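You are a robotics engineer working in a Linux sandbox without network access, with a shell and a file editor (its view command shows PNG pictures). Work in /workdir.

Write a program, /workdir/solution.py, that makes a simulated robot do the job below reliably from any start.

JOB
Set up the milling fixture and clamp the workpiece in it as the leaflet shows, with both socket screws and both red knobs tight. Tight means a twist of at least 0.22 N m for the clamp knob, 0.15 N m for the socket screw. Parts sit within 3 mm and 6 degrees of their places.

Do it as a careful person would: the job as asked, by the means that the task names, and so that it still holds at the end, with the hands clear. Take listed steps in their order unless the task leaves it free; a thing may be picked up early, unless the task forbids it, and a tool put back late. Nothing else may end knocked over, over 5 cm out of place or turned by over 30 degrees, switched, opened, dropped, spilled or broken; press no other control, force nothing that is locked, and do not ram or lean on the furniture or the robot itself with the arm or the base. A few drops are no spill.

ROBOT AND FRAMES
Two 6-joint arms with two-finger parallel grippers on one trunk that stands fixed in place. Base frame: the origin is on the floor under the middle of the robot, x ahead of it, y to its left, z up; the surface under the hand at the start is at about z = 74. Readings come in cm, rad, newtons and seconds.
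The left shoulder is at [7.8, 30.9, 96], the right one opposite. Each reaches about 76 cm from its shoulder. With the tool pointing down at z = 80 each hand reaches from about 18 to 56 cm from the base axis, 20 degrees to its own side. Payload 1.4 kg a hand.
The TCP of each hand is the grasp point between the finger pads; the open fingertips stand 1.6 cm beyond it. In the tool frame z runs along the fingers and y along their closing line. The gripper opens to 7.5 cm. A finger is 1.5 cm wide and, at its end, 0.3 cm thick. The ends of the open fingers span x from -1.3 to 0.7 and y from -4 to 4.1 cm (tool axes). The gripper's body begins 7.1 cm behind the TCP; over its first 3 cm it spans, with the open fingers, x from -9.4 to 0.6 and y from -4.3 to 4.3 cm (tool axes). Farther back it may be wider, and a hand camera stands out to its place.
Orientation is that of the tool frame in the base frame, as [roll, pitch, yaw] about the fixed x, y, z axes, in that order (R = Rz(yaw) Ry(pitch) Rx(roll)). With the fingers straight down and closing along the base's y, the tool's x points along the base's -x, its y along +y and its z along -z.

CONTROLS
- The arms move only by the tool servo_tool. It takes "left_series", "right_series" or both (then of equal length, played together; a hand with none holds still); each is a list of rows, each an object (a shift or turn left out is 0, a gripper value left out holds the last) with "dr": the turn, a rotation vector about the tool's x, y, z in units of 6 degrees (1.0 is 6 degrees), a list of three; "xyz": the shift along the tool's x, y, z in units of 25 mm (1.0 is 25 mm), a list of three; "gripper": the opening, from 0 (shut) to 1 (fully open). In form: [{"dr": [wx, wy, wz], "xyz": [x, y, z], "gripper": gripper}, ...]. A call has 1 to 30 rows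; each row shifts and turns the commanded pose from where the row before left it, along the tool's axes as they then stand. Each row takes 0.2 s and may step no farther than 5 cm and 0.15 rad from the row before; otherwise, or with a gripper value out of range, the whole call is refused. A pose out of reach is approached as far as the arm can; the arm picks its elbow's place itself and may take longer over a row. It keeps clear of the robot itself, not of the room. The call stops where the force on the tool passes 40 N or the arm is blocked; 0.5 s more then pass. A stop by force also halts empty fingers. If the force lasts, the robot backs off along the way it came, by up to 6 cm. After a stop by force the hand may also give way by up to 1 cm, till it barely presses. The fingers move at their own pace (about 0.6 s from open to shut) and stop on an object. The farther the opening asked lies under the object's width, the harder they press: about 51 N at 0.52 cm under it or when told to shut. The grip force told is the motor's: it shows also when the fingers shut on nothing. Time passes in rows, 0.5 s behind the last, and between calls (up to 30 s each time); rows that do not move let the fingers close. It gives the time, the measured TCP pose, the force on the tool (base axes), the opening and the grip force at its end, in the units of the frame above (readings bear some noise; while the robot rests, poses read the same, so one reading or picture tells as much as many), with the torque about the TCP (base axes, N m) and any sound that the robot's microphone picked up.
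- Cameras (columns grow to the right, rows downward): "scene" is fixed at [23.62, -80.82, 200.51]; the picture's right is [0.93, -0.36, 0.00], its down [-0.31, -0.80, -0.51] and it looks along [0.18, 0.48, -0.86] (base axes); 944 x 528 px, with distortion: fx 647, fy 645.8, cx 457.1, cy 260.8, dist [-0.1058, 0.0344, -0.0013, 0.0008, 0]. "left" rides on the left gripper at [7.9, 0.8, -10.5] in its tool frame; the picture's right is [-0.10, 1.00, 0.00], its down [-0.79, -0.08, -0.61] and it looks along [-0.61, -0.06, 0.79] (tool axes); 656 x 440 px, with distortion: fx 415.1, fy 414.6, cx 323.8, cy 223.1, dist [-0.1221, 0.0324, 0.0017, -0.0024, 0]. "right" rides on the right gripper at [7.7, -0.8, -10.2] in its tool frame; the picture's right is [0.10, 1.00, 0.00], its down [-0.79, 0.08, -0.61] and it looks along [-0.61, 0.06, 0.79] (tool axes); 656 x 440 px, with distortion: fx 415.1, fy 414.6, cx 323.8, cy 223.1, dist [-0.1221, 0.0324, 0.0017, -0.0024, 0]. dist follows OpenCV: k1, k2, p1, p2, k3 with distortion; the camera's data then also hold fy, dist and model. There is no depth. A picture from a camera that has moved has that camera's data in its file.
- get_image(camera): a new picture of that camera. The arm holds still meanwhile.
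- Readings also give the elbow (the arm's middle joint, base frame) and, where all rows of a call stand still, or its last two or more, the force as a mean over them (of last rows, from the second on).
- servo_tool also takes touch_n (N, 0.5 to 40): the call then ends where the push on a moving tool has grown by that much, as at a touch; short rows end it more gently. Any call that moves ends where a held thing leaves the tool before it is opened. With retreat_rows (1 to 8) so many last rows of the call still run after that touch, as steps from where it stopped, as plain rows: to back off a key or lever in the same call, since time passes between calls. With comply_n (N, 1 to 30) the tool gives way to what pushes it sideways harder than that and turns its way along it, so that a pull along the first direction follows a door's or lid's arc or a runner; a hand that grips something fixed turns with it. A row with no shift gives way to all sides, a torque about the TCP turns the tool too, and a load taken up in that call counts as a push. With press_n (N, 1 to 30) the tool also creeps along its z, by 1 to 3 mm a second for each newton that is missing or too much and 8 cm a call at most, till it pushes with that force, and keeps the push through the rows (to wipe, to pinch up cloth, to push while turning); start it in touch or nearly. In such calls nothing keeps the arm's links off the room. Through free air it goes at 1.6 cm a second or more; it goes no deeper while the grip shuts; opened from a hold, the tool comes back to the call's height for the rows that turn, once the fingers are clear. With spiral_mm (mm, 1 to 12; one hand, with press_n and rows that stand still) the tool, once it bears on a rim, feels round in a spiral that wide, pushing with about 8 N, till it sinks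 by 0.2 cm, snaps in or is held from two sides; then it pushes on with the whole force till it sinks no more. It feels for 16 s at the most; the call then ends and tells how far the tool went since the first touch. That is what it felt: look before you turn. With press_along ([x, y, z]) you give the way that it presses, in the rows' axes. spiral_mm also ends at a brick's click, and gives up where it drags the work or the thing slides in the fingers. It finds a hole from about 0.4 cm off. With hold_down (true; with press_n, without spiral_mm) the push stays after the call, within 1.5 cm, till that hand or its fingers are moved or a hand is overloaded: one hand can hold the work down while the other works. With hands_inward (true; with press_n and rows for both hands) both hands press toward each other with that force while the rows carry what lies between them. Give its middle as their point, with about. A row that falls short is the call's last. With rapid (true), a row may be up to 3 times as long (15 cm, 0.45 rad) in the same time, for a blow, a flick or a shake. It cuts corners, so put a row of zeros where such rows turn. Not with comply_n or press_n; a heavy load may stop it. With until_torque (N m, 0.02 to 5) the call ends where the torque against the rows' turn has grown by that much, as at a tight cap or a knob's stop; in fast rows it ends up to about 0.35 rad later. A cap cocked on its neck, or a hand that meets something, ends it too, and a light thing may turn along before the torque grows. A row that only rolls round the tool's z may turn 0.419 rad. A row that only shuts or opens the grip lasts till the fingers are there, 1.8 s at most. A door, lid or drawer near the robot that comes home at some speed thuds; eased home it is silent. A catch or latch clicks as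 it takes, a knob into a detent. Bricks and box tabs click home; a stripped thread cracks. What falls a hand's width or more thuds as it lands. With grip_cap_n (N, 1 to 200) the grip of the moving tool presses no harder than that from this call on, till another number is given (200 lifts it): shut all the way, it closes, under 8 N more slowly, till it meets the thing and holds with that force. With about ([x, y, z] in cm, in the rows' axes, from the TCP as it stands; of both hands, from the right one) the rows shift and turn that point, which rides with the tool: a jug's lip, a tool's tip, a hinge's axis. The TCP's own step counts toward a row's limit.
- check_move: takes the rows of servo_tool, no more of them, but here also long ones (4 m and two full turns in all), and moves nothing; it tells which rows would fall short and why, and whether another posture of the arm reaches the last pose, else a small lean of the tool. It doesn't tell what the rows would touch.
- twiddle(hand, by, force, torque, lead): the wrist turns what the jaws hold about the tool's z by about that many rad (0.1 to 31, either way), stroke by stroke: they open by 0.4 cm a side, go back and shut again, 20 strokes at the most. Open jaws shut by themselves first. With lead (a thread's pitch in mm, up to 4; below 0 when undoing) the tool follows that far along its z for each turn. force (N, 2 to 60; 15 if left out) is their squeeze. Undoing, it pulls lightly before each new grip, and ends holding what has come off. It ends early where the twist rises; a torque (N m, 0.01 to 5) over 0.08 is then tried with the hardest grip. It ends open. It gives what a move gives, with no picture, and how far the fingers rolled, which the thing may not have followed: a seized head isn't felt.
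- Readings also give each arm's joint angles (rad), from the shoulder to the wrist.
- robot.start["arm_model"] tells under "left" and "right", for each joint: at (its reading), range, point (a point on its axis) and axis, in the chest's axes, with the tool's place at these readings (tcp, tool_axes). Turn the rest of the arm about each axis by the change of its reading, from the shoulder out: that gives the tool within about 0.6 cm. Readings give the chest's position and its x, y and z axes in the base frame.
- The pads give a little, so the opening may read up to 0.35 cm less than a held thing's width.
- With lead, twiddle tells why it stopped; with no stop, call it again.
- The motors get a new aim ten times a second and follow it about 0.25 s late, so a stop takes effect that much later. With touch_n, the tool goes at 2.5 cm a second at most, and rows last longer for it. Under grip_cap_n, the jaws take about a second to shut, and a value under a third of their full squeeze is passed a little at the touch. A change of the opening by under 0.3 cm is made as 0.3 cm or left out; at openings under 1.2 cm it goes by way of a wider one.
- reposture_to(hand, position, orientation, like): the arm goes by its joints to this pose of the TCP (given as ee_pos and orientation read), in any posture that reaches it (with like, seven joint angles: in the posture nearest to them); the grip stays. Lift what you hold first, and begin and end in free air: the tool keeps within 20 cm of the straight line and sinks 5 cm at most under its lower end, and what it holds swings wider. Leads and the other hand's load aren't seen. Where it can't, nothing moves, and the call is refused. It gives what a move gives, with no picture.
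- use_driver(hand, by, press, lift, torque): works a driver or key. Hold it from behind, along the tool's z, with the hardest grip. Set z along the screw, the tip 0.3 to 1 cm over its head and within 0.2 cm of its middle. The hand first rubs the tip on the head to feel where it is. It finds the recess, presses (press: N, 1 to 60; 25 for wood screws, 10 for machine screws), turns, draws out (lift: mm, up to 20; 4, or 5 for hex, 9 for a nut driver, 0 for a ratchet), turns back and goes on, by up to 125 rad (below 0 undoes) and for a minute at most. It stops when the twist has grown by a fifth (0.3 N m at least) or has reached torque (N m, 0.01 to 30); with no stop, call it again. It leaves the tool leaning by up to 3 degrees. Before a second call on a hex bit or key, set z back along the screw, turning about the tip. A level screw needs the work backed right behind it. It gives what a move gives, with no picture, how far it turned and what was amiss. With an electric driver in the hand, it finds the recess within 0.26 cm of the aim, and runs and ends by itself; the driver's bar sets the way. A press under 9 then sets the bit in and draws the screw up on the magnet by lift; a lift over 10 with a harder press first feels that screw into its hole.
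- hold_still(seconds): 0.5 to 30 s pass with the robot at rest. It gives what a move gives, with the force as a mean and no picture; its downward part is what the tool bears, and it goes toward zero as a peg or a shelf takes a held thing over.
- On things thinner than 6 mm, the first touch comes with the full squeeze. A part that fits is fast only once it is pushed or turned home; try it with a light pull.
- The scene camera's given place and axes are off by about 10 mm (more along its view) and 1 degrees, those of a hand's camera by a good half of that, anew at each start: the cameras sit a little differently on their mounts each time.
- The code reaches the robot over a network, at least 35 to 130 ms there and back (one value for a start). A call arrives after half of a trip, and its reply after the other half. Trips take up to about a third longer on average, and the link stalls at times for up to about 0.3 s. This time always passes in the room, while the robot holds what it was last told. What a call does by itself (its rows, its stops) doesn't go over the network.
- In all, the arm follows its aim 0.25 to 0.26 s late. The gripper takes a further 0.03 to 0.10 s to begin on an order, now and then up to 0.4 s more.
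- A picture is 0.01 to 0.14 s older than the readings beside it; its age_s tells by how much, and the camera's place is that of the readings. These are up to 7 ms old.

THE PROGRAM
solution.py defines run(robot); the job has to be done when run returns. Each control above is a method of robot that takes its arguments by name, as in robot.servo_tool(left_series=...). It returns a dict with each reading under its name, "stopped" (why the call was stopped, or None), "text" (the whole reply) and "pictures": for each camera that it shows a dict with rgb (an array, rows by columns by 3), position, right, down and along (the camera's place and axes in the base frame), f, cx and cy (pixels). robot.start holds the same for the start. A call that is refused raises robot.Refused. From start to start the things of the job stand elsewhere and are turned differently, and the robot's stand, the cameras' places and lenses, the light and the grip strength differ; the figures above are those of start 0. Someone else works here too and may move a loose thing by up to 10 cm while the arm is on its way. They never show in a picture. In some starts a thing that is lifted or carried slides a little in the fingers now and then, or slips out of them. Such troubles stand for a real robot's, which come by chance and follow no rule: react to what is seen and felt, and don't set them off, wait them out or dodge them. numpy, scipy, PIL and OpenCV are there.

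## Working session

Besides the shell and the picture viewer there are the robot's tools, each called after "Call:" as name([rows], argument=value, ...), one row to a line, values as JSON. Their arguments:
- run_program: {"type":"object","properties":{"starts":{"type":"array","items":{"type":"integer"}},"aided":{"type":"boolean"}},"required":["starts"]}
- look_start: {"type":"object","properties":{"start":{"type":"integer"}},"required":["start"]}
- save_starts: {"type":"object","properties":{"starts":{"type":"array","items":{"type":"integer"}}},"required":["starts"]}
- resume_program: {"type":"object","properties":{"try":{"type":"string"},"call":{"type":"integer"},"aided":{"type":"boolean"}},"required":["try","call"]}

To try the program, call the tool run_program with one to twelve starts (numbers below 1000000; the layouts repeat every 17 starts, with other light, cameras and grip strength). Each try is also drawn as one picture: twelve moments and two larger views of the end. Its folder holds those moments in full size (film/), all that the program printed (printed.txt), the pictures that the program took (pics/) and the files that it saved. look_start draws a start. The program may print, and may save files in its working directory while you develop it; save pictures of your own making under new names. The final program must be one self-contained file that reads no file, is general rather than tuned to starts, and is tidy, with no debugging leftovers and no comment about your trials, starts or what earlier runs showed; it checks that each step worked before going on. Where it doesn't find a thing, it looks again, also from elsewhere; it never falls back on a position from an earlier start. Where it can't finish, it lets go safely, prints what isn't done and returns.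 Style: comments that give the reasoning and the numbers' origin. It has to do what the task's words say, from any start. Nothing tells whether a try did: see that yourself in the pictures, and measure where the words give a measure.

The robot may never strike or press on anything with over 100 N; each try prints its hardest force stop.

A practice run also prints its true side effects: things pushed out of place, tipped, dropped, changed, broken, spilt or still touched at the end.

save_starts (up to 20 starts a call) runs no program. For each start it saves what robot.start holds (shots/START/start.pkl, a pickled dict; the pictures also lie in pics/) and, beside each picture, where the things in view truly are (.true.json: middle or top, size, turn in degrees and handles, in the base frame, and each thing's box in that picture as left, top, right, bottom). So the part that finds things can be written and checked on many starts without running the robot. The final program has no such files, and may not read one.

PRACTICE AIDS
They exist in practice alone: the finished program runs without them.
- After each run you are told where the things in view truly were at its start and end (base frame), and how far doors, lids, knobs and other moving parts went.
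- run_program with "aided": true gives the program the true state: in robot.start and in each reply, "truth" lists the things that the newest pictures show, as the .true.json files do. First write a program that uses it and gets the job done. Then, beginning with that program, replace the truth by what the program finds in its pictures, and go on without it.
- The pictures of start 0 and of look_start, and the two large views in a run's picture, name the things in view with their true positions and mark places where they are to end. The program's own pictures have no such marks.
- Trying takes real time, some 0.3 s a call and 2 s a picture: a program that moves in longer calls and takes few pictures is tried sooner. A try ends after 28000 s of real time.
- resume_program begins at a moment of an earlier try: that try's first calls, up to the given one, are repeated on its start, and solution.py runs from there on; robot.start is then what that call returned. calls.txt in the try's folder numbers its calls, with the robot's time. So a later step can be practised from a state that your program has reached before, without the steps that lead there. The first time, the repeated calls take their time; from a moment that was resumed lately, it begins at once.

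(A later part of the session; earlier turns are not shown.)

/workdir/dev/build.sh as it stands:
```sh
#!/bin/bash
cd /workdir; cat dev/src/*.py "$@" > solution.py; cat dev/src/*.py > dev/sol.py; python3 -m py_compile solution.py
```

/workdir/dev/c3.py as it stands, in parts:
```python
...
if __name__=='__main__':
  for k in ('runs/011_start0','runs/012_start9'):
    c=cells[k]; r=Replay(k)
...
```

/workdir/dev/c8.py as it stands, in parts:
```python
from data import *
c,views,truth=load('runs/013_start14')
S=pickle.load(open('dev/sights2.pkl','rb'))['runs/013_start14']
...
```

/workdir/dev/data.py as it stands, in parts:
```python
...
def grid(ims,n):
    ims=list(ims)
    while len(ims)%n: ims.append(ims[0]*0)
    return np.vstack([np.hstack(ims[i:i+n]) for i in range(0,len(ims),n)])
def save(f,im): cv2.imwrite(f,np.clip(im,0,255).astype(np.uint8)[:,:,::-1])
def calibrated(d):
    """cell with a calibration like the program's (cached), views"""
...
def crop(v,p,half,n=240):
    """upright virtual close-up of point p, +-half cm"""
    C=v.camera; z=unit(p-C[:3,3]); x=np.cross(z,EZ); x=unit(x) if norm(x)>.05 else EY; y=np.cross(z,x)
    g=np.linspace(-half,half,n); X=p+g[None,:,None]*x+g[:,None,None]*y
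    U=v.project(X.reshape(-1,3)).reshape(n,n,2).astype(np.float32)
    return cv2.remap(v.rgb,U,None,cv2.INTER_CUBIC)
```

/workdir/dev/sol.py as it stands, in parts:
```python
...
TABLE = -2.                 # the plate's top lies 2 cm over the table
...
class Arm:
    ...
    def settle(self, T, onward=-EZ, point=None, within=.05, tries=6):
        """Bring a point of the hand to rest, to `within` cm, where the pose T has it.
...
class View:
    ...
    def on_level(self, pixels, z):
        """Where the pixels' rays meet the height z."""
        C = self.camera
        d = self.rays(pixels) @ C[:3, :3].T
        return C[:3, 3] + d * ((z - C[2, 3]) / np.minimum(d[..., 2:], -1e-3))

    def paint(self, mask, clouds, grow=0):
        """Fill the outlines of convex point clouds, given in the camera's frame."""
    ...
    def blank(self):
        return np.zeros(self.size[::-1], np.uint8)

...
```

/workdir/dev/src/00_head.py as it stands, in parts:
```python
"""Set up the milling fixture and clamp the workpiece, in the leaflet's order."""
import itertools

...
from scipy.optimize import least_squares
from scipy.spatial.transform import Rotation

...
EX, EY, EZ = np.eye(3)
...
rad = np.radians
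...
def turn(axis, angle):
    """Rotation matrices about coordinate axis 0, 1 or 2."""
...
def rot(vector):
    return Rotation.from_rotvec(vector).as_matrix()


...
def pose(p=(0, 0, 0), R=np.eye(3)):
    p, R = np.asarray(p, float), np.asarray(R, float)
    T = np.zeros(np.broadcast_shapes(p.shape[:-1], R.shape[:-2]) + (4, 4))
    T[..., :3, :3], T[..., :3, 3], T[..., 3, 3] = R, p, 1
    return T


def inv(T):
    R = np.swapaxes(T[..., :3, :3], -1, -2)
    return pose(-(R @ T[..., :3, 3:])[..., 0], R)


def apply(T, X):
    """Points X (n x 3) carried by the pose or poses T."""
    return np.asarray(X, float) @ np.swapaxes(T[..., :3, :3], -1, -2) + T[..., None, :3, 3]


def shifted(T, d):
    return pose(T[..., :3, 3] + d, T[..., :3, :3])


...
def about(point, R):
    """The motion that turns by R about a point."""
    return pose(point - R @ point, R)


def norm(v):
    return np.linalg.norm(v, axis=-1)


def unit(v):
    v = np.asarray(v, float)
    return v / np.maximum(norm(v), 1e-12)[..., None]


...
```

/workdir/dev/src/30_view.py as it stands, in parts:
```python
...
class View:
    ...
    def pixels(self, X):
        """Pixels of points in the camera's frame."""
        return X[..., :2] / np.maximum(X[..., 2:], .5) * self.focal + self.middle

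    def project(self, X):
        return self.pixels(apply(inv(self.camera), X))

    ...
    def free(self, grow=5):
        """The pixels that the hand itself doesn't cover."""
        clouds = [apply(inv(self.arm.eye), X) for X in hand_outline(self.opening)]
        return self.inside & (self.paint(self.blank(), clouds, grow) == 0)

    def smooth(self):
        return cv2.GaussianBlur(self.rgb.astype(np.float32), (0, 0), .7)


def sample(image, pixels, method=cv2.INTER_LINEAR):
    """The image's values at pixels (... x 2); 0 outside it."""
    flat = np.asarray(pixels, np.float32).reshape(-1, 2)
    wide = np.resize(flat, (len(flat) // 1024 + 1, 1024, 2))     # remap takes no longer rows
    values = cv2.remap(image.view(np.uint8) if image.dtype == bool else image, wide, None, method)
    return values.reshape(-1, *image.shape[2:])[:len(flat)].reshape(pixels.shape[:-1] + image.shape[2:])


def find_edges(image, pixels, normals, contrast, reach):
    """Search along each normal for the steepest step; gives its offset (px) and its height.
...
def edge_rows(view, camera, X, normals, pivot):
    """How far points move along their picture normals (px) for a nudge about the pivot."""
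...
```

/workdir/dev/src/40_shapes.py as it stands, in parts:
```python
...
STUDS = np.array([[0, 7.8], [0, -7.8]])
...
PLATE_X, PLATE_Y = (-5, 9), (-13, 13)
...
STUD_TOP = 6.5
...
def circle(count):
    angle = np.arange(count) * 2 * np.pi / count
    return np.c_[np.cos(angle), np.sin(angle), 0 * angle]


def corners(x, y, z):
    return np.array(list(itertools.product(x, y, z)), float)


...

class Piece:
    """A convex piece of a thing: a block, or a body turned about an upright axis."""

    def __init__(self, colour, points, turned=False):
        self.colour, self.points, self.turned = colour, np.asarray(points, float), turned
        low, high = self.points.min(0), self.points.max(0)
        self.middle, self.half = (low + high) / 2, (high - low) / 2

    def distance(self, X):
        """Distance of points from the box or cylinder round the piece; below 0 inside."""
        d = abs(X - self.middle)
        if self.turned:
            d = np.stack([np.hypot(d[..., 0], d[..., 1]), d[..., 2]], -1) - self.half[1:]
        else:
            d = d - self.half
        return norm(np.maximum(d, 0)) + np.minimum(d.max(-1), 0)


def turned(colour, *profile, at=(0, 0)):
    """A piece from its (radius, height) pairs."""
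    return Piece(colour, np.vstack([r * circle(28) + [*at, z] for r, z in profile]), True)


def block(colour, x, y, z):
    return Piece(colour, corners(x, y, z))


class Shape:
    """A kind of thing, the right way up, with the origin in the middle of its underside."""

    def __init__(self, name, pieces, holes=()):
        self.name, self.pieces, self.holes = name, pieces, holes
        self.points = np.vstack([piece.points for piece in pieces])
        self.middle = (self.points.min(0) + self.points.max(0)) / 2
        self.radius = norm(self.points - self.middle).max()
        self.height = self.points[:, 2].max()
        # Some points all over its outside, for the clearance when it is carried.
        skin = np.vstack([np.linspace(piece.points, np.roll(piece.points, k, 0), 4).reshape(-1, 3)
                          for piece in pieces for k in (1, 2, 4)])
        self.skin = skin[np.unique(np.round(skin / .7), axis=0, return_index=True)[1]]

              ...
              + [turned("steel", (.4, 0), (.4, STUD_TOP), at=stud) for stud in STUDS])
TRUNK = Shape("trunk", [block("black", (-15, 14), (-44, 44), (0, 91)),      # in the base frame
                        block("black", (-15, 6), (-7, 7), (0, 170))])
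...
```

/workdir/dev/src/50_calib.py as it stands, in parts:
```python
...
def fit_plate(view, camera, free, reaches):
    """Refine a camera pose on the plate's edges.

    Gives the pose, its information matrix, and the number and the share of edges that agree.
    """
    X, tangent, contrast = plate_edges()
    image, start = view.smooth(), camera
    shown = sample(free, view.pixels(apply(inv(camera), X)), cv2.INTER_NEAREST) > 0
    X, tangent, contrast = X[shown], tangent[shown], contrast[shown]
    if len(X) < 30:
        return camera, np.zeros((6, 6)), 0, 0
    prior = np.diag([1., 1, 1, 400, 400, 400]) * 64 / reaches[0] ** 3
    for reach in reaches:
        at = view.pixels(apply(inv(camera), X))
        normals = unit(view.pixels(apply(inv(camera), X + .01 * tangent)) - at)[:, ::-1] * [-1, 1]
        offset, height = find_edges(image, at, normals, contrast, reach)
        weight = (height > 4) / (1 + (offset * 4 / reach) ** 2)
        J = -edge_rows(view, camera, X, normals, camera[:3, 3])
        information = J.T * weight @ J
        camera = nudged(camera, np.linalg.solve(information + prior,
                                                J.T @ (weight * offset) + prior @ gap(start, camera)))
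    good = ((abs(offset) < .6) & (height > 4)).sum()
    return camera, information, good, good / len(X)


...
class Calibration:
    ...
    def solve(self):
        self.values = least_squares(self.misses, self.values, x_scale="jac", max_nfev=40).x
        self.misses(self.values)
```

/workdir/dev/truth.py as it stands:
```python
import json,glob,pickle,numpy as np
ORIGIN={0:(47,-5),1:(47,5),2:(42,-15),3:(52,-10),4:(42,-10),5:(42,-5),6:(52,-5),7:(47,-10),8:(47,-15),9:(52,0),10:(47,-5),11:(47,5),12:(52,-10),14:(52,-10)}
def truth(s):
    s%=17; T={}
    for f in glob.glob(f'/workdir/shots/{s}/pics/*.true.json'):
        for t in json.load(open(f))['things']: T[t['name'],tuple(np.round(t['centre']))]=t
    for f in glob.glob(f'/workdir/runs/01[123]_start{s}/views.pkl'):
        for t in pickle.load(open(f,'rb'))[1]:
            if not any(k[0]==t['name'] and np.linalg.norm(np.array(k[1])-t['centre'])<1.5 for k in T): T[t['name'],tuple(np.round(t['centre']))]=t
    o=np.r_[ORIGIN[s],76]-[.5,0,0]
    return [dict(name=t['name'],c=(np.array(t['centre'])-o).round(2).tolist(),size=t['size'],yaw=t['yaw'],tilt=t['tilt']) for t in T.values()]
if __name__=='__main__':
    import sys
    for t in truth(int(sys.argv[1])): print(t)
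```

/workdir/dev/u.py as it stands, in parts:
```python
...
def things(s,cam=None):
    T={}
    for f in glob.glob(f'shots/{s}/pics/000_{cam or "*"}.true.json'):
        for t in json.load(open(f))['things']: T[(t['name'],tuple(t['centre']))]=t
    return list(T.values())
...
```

View /workdir/v/a.png

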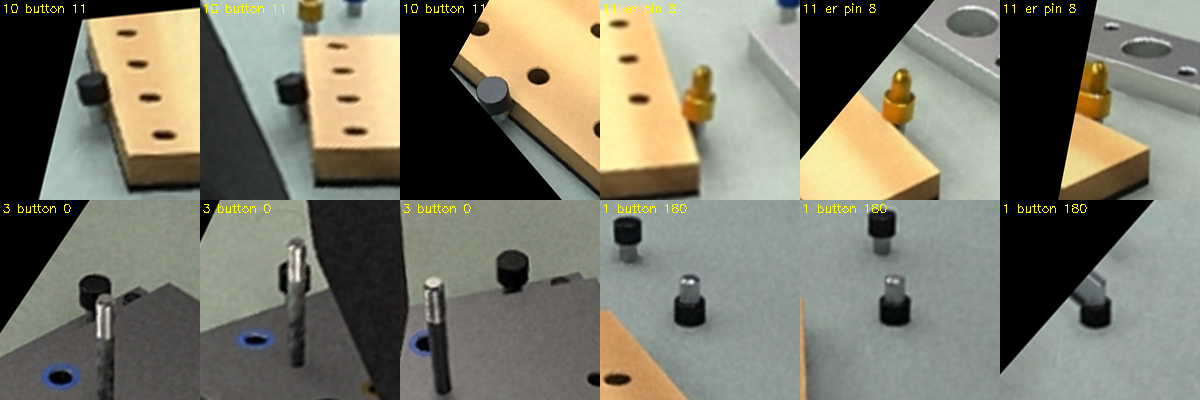

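```bash
cd /workdir
python3 - <<'E'
s=open('dev/src/40_shapes.py').read()
i=s.index('class Piece:')
s=s[:i]+'''class Piece:
    """A convex piece of a thing, with its faces' planes and points along its edges."""

    def __init__(self, colour, points, turned=False):
        self.colour, self.points, self.turned = colour, np.asarray(points, float), turned
        low, high = self.points.min(0), self.points.max(0)
        self.middle, self.half = (low + high) / 2, (high - low) / 2
        hull = ConvexHull(self.points)
        self.planes = np.unique(hull.equations.round(6), axis=0)
        # Each row of `edges`: a point, the edge's direction and length there, its two faces' normals.
        edges = []
        for face, corner in np.argwhere(hull.neighbors > np.arange(len(hull.neighbors))[:, None]):
            normals = hull.equations[[face, hull.neighbors[face, corner]], :3]
            if normals[0] @ normals[1] < .9999:
                a, b = self.points[np.delete(hull.simplices[face], corner)]
                count = min(int(norm(b - a) / .2) + 1, 40)
                edges += [np.r_[a + (b - a) * (k + .5) / count, (b - a) / count, normals.ravel()] for k in range(count)]
        self.edges = np.array(edges)

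    def distance(self, X):
        """Distance of points from the box or cylinder round the piece; below 0 inside."""
        d = abs(X - self.middle)
        if self.turned:
            d = np.stack([np.hypot(d[..., 0], d[..., 1]), d[..., 2]], -1) - self.half[1:]
        else:
            d = d - self.half
        return norm(np.maximum(d, 0)) + np.minimum(d.max(-1), 0)

    def hides(self, eye, X):
        """Whether the piece lies between the eye and each point."""
        height = self.planes[:, :3] @ eye + self.planes[:, 3] + .02
        slope = (X - eye) @ self.planes[:, :3].T
        with np.errstate(divide="ignore", invalid="ignore"):
            crossing = -height / slope
        enters = np.where(slope < 0, crossing, 0).max(1, initial=0)
        return enters < np.where(slope >= 0, crossing, 1).min(1, initial=1)


def turned(colour, *profile, at=(0, 0)):
    """A piece from its (radius, height) pairs."""
    return Piece(colour, np.vstack([r * circle(24) + [*at, z] for r, z in profile]), True)


def block(colour, x, y, z):
    return Piece(colour, corners(x, y, z))


def box(colour, length, width, height):
    return block(colour, (-length / 2, length / 2), (-width / 2, width / 2), (0, height))


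class Shape:
    """A kind of thing, the right way up, with the origin in the middle of its underside.

    `holes` are (x, y, radius), right through. `folds` is how many turned copies look the
    same; 0 for a round thing.
    """

    def __init__(self, name, pieces, holes=(), folds=1, colour=None):
        self.name, self.pieces, self.holes, self.folds = name, pieces, holes, folds
        self.colour = colour or pieces[-1].colour
        self.points = np.vstack([piece.points for piece in pieces])
        self.middle = (self.points.min(0) + self.points.max(0)) / 2
        self.radius = norm(self.points - self.middle).max()
        self.height = self.points[:, 2].max()
        ring = circle(20)
        rims = [np.c_[[x, y, z] + r * ring, np.cross(EZ, ring) * r * np.pi / 10, np.tile(np.r_[up, up], (20, 1))]
                for x, y, r in holes for z, up in ((self.height, EZ), (0, -EZ))]
        self.edges = np.vstack([piece.edges for piece in pieces] + rims)
        # Some points all over its outside, for the clearance when it is carried.
        self.skin = self.edges[np.unique(np.round(self.edges[:, :3] / .7), axis=0, return_index=True)[1], :3]

    def outline(self, eye):
        """The edges that show from a point: outlines, creases over 35 degrees and holes' rims."""
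        X, first, second = self.edges[:, :3], self.edges[:, 6:9], self.edges[:, 9:]
        a, b = ((eye - X) * first).sum(1) > 0, ((eye - X) * second).sum(1) > 0
        bend = (first * second).sum(1)
        edges = self.edges[(a != b) | (a & ((bend < .82) | (bend > .9999)))]
        for piece in self.pieces if len(self.pieces) > 1 else ():
            edges = edges[~piece.hides(eye, edges[:, :3])]
        return edges


class Thing:
    def __init__(self, shape, T):
        self.shape, self.T = shape, T

    @property
    def middle(self):
        return apply(self.T, [self.shape.middle])[0]

    def distance(self, X):
        X = apply(inv(self.T), X)
        return np.min([piece.distance(X) for piece in self.shape.pieces], axis=0)

    def hides(self, eye, X):
        eye, X = apply(inv(self.T), [eye])[0], apply(inv(self.T), X)
        return np.any([piece.hides(eye, X) for piece in self.shape.pieces], axis=0)


def peg(name, colour, top, *more):
    """The pins, buttons, posts and the ball all have the same shank and the same collar."""
    return Shape(name, [turned("steel", (.42, 0), (.5, .08), (.5, 1.2)), turned(colour, (.8, 1.2), (.8, top)), *more],
                 folds=0, colour=colour)


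BUTTON = peg("rest button", "black", 2.4)
POST = peg("heel post", "blue", 4.2)
PIN = peg("shoulder pin", "gold", 2.4, turned("gold", (.49, 2.4), (.49, 3.3), (.42, 3.6), (.27, 3.9)))
BALL = peg("tooling ball", "steel", 2.4, turned("steel", (.3, 2.4), (.3, 3.1)),
           turned("steel", *[(.6 * np.sin(a), 3.6 - .6 * np.cos(a)) for a in np.linspace(.4, 2.95, 7)]))
SCREW = Shape("socket screw", [turned("black", (.32, 0), (.39, .08), (.39, 2.2)), turned("black", (.65, 2.2), (.65, 3))],
              folds=0)
WASHER = Shape("washer", [turned("gold", (1.1, 0), (1.1, .8))], [(0, 0, .47)], folds=0)
LOBES = circle(24) * np.tile([1.8, 1.7, 1.5, 1.7], 6)[:, None]
KNOB = Shape("clamp knob", [turned("steel", (.9, 0), (.9, 1)),
                            Piece("red", np.vstack([LOBES + EZ, LOBES + 2.25 * EZ, .92 * LOBES + 2.4 * EZ]), True)], folds=6)
BLOCK = Shape("setting block", [box("orange", 6, 2.4, 1.6)], [(-1.8, 0, .5), (1.8, 0, .5)], folds=2)
WORKPIECE = Shape("workpiece", [box("steel", 11.2, 5.6, 1.8)], [(0, 0, 1.5), (3.8, -1.5, .55), (-3.8, 1.5, .55)], folds=2)
STRAP = Shape("strap clamp", [Piece("black", np.vstack([corners((-3.8, 3.8), (-1.2, 1.2), (0, .6)),     # nose at +x
                                                        corners((-3.8, 2.5), (-1.2, 1.2), [1.2])]))], [(0, 0, .52)])

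# Things that are only in the way.
PLUG_BLOCK = Shape("plug block", [box("wood", 18, 8.8, 2)], folds=2)
KEY_BLOCK = Shape("key block", [box("wood", 17, 5, 3)], folds=2)
KEY = Shape("hex key", [turned("steel", (.35, 0), (.35, 8.2)), block("yellow", (-3.6, 3.6), (-.9, .9), (8.2, 10))], folds=2)
PLATE = Shape("plate", [block("plate", PLATE_X, PLATE_Y, (TABLE, 0)),
                        block("plate", PLATE_X, (-15, 15), (TABLE, TABLE + .6))]
              + [turned("steel", (.4, 0), (.4, STUD_TOP), at=stud) for stud in STUDS])
'''+s[s.index('TRUNK = Shape'):]
open('dev/src/40_shapes.py','w').write(s)
s=open('dev/src/00_head.py').read()
s=s.replace("from scipy.spatial.transform","from scipy.spatial import ConvexHull\nfrom scipy.spatial.transform")
open('dev/src/00_head.py','w').write(s)
E
cat > dev/src/55_fit.py <<'E'
# --------------------------------------------------------------------------- fitting a shape to pictures

def shown_edges(view, camera, thing, others=()):
    """The thing's edges that the view should show: points, pixels, normals and lengths (px)."""
    edges = thing.shape.outline(apply(inv(thing.T), [camera[:3, 3]])[0])
    X = apply(thing.T, edges[:, :3])
    at = view.pixels(apply(inv(camera), X))
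    step = view.pixels(apply(inv(camera), X + edges[:, 3:6] @ thing.T[:3, :3].T)) - at
    shown = sample(view.open, at, cv2.INTER_NEAREST) > 0
    for other in others:
        shown &= ~other.hides(camera[:3, 3], X)
    return X[shown], at[shown], unit(step[shown])[:, ::-1] * [-1, 1], np.minimum(norm(step[shown]), 6)


def fit_edges(views, cameras, thing, freedom, reaches, others=()):
    """Move a thing until its edges lie on those in the pictures.

    The columns of `freedom` (6 x n) are the nudges about its middle that it is likely to need.
    Gives the covariance that is left, in those columns, and the share of edges that agree.
    """
    start, pivot, amounts = thing.T, thing.middle, np.zeros(freedom.shape[1])
    for reach in reaches:
        information, pull, agreeing, total = np.eye(len(amounts)), -amounts, 0, 1e-6
        for view, camera in zip(views, cameras):
            X, at, normals, length = shown_edges(view, camera, thing, others)
            if len(X) < 8:
                continue
            offset, height = find_edges(view.image, at, normals, np.zeros((len(X), 3)), reach)
            weight = length / 6 * np.clip(height / 10 - .4, 0, 1) / (1 + (offset * 3 / reach) ** 2) ** 2 * 9 / reach ** 2
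            J = edge_rows(view, camera, X, normals, thing.middle) @ freedom
            information, pull = information + J.T * weight @ J, pull + J.T @ (weight * offset)
            agreeing, total = agreeing + length @ ((abs(offset) < .9) & (height > 7)), total + length.sum()
        amounts = amounts + np.linalg.solve(information, pull)
        nudge = freedom @ amounts
        thing.T = shifted(about(pivot, rot(nudge[3:])) @ start, nudge[:3])
    return np.linalg.inv(information), agreeing / total


E
python3 - <<'E'
s=open('/workdir/dev/src/30_view.py').read()
s=s.replace('''    def smooth(self):
        return cv2.GaussianBlur(self.rgb.astype(np.float32), (0, 0), .7)
''','''    @functools.cached_property
    def open(self):
        return self.free()

    @functools.cached_property
    def image(self):
        return cv2.GaussianBlur(self.rgb.astype(np.float32), (0, 0), .7)
''')
open('/workdir/dev/src/30_view.py','w').write(s)
s=open('/workdir/dev/src/50_calib.py').read().replace('view.smooth()','view.image'); open('/workdir/dev/src/50_calib.py','w').write(s)
s=open('/workdir/dev/src/00_head.py').read().replace('import itertools','import functools\nimport itertools'); open('/workdir/dev/src/00_head.py','w').write(s)
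E
dev/build.sh; cat >> dev/data.py <<'E'
SH={'rest button':BUTTON,'heel post':POST,'shoulder pin':PIN,'tooling ball':BALL,'socket screw':SCREW,'thick washer':WASHER,'clamp knob':KNOB,'setting block':BLOCK,'aluminum workpiece':WORKPIECE,'strap clamp':STRAP,'plug block':PLUG_BLOCK,'key block':KEY_BLOCK,'yellow hex key':KEY}
def true_things(s):
    from truth import truth
    out=[]
    for t in truth(s):
        if t['name'] not in SH: continue
        sh=SH[t['name']]; R=turn(2,rad(t['yaw']))@turn(1,rad(t['tilt']))
        out.append(Thing(sh,pose(t['c']-R@sh.middle,R)))
    return out
def overlay(v,camera,things,p,half,n=240,gamma=.7,others=()):
    z=unit(p-camera[:3,3]); x=np.cross(z,EZ); x=unit(x) if norm(x)>.05 else EY; y=np.cross(z,x)
    g=np.linspace(-half,half,n); X=p+g[None,:,None]*x+g[:,None,None]*y
    U=v.pixels(apply(inv(camera),X.reshape(-1,3))).reshape(n,n,2).astype(np.float32)
    im=(255*(cv2.remap(v.rgb,U,None,cv2.INTER_CUBIC)/255.)**gamma).astype(np.uint8)
    for t in things:
        X=shown_edges(v,camera,t,others)[0]-camera[:3,3]; X=X/(X@z)[:,None]*norm(p-camera[:3,3])
        for a,b in np.c_[X@x,X@y]: 
            i,j=int(round((b/half+1)*(n-1)/2)),int(round((a/half+1)*(n-1)/2))
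            if 0<=i<n-1 and 0<=j<n-1: im[i:i+2,j:j+2]=(255,0,255)
    return im
E
cat > dev/t1.py <<'E'
from data import *
c,views=calibrated('runs/014_start9')
ims=[]; things=true_things(9)
for t in things[:17]:
    p=t.middle; cand=[]
    for v in views:
        u=v.project([p])[0]; d=v.camera[:3,3]-p
        if norm(d)<19 and sample(v.free(25),u[None],cv2.INTER_NEAREST)[0] and apply(inv(v.camera),[p])[0,2]>0: cand.append((unit(d)[2],v))
    cand.sort(key=lambda x:x[0])
    if len(cand)<2: continue
    out=[]
    for e,v in (cand[0],cand[-1]):
        u=Thing(t.shape,t.T); oth=[o for o in things if o is not t]+[c.plate]
        cov,share=fit_edges([v],[v.camera],u,np.diag([.3,.3,.3,.01,.01,.03]),(14,12,10,8,6,5,4,3,3,2,2,2),oth)
        out.append(np.r_[u.middle-p,share])
        ims.append(overlay(v,v.camera,[u],p,t.shape.radius+.4,228,others=oth))
    print(t.shape.name,*out)
save('v/a.png',grid(ims,7))
E
python3 dev/t1.py
```

```text
rest button [0.04 0.07 0.02 0.7 ] [-0.27 -0.    0.08  0.96]
rest button [ 0.1  -0.34  0.02  0.45] [-0.27 -0.44  0.17  0.79]
shoulder pin [-0.15 -0.26 -0.16  0.68] [-0.21 -0.19 -0.08  0.77]
shoulder pin [-0.06 -0.11 -0.07  0.21] [ 0.14 -0.22 -0.13  0.52]
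heel post [ 0.04 -0.04  0.15  0.76] [-0.3  -0.16 -0.31  0.62]
heel post [-0.23 -0.13  0.12  0.72] [-0.29 -0.23 -0.05  0.84]
tooling ball [-0.2  -0.02  0.07  0.69] [0.05 0.01 0.03 0.15]
workpiece [-0.15 -0.27  0.15  0.14] [-0.09 -0.23 -0.39  0.61]
strap clamp [-0.02 -0.01  0.06  0.62] [-0.04  0.07 -0.11  0.59]
washer [ 0.14  0.04 -0.14  0.72] [ 0.21 -0.23 -0.13  0.86]
strap clamp [ 0.08 -0.23  0.2   0.57] [-0.11 -0.16  0.08  0.64]
setting block [-0.13  0.04  0.14  0.79] [-0.35  0.02  0.06  0.92]
clamp knob [-0.13 -0.01  0.28  0.44] [-0.29  0.32 -0.33  0.33]
clamp knob [0.06 0.04 0.1  0.4 ] [-0.15 -0.17  0.13  0.32]
socket screw [ 0.02  0.03 -0.06  0.15] [ 0.1  -0.1   0.03  0.08]
socket screw [-0.09  0.09 -0.04  0.17] [ 0.16 -0.11  0.05  0.18]
washer [0.03 0.02 0.15 0.68] [-0.16  0.19 -0.03  0.2 ]
```

View /workdir/v/a.png

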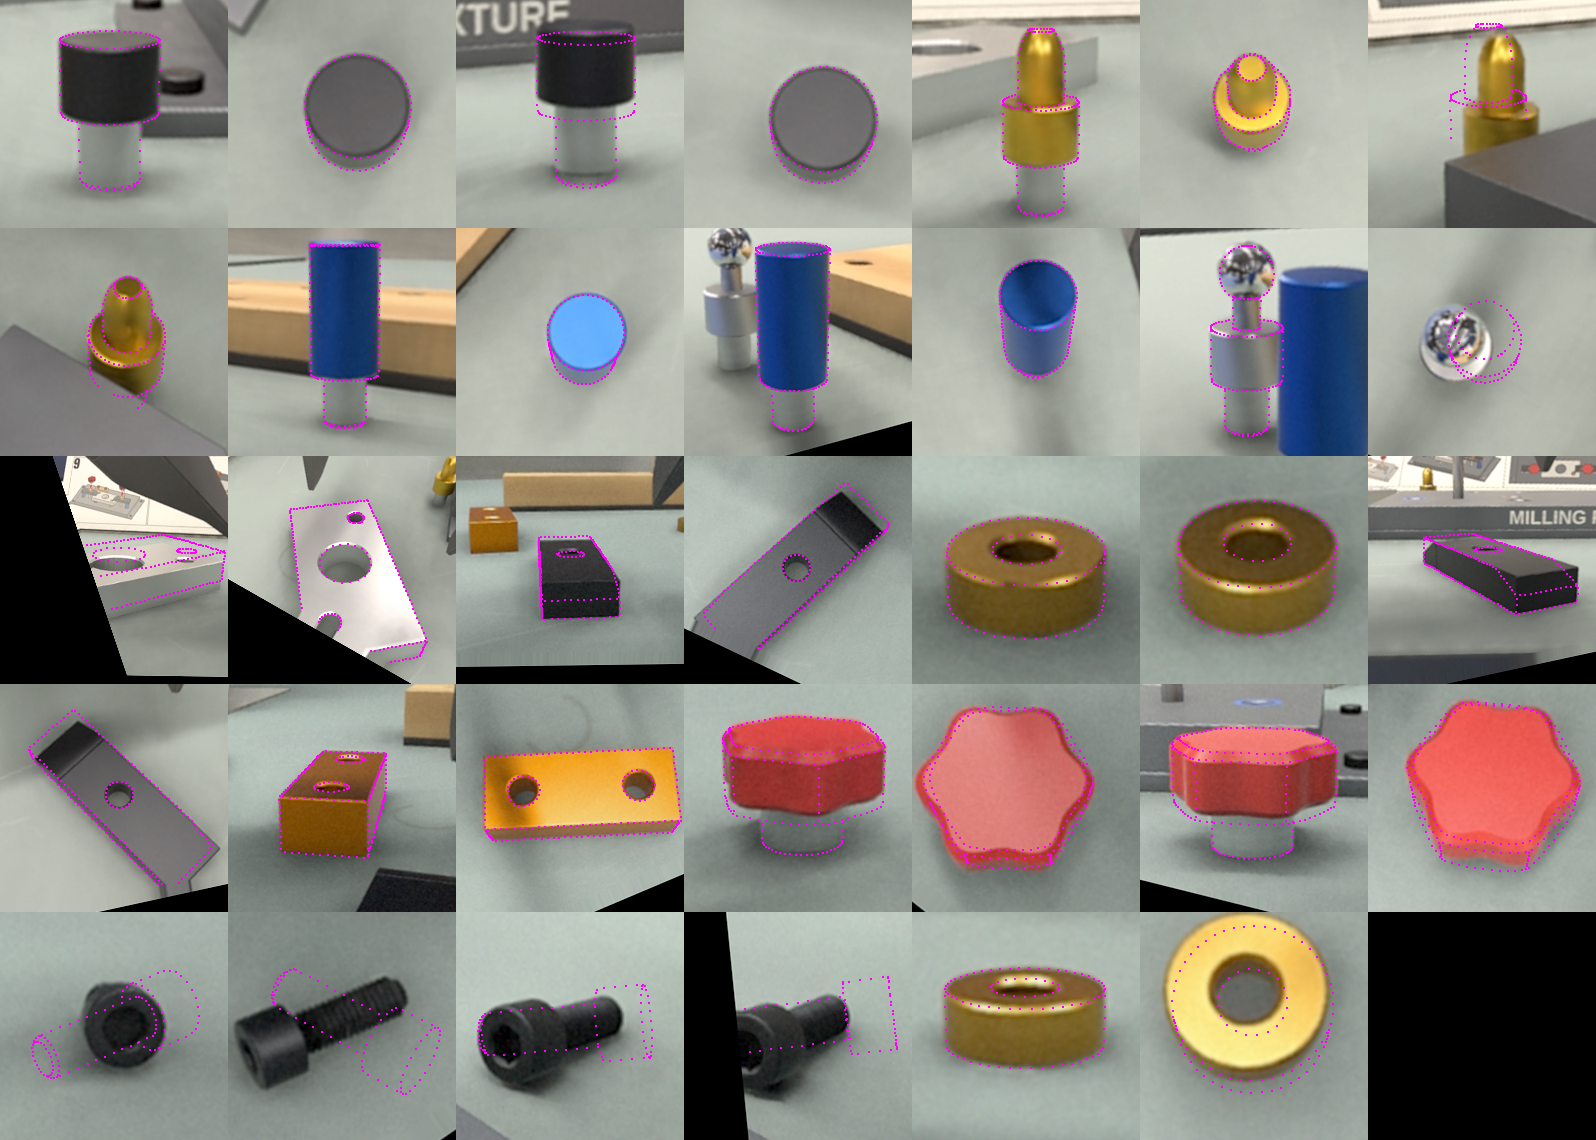

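```bash
cd /workdir && cat > dev/t1.py <<'E'
from data import *
import collections
P=collections.defaultdict(list)
for d,s in (('011_start0',0),('012_start3',3),('012_start6',6),('012_start9',9),('012_start12',12),('013_start14',14),('012_start10',10),('012_start7',7),('012_start11',11),('012_start4',4),('012_start8',8)):
    c,views=calibrated('runs/'+d); things=true_things(s)+[c.plate]
    for arm in c.arms:
        if len(c.calibration.sights[arm.side])<4: continue
        own=[v for v in views if v.arm is arm][:14]
        for v in own:
            ys,xs=np.nonzero(v.open[::6,::6]); X=v.on_level(np.c_[xs,ys]*6,TABLE)
            on=(X[:,0]>-19)&(X[:,0]<22)&(abs(X[:,1])<66)&~((abs(X[:,0]-2)<9)&(abs(X[:,1])<17))
            if on.sum()<200: continue
            px=v.image[ys[on]*6,xs[on]*6]; tab=np.median(px,0)
            P['table'].append(px[::10]/tab)
            for t in things:
                m=v.paint(v.blank(),[apply(inv(v.camera)@t.T,p.points) for p in t.shape.pieces if p.colour==t.shape.colour or t is c.plate and p.colour=='plate'])
                k=int(.6*415/norm(v.camera[:3,3]-t.middle))|1
                m=cv2.erode(m,np.ones((k,k),np.uint8))&v.open
                q=v.image[m>0]
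                if len(q): P[t.shape.name].append(q[np.random.randint(len(q),size=min(len(q),150))]/tab)
        print(d,arm.side,tab,end='; ')
ims=[]
for k,q in P.items():
    q=np.vstack(q)+.02; x=np.log(q[:,0]/q[:,1]); y=np.log(q[:,2]/q[:,1]); b=q[:,1]
    z=3 if k in('table','plate','workpiece','tooling ball','strap clamp','rest button','socket screw') else .5
    H=np.histogram2d(y*z,x*z,130,[[-1,1],[-1,1]])[0][::-1]; H2=np.histogram2d(b,(x+y)/2*z,130,[[0,2],[-1,1]])[0][::-1]
    im=np.vstack([np.log1p(H)/np.log1p(H.max()),np.log1p(H2)/np.log1p(H2.max())])*255; im=cv2.resize(np.dstack([im]*3),None,fx=1.6,fy=1.6).astype(np.uint8)
    im[104,:,0]=255; im[:,104,0]=255; im[312,:,0]=255; im[0]=im[:,0]=im[208]=(0,90,255)
    cv2.putText(im,f'{k} +-{1/z:.2f}',(2,12),0,.45,(255,255,0)); ims.append(im)
save('v/a.png',grid(ims,8))
E
python3 dev/t1.py
```

```text
011_start0 right [112.44 126.46 119.79]; 011_start0 left [110.97 126.13 129.12]; 012_start3 right [115.77 120.36 106.16]; 012_start3 left [155.29 155.78 133.48]; 012_start6 right [134.25 148.45 137.94]; 012_start6 left [123.39 138.65 130.63]; 012_start9 right [153.14 167.96 157.38]; 012_start9 left [170.55 176.93 159.84]; 012_start12 right [198.8  192.35 169.  ]; 012_start12 left [172.07 178.89 163.28]; 013_start14 right [123.95 134.43 121.07]; 013_start14 left [135.72 148.66 135.33]; 012_start10 right [185.5  207.14 200.43]; 012_start7 right [114.95 121.99 114.58]; 012_start7 left [140.24 142.35 127.71]; 012_start11 right [154.63 167.58 156.68]; 012_start4 right [135.46 138.08 115.48]; 012_start8 right [113.26 124.96 116.18]; 
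```

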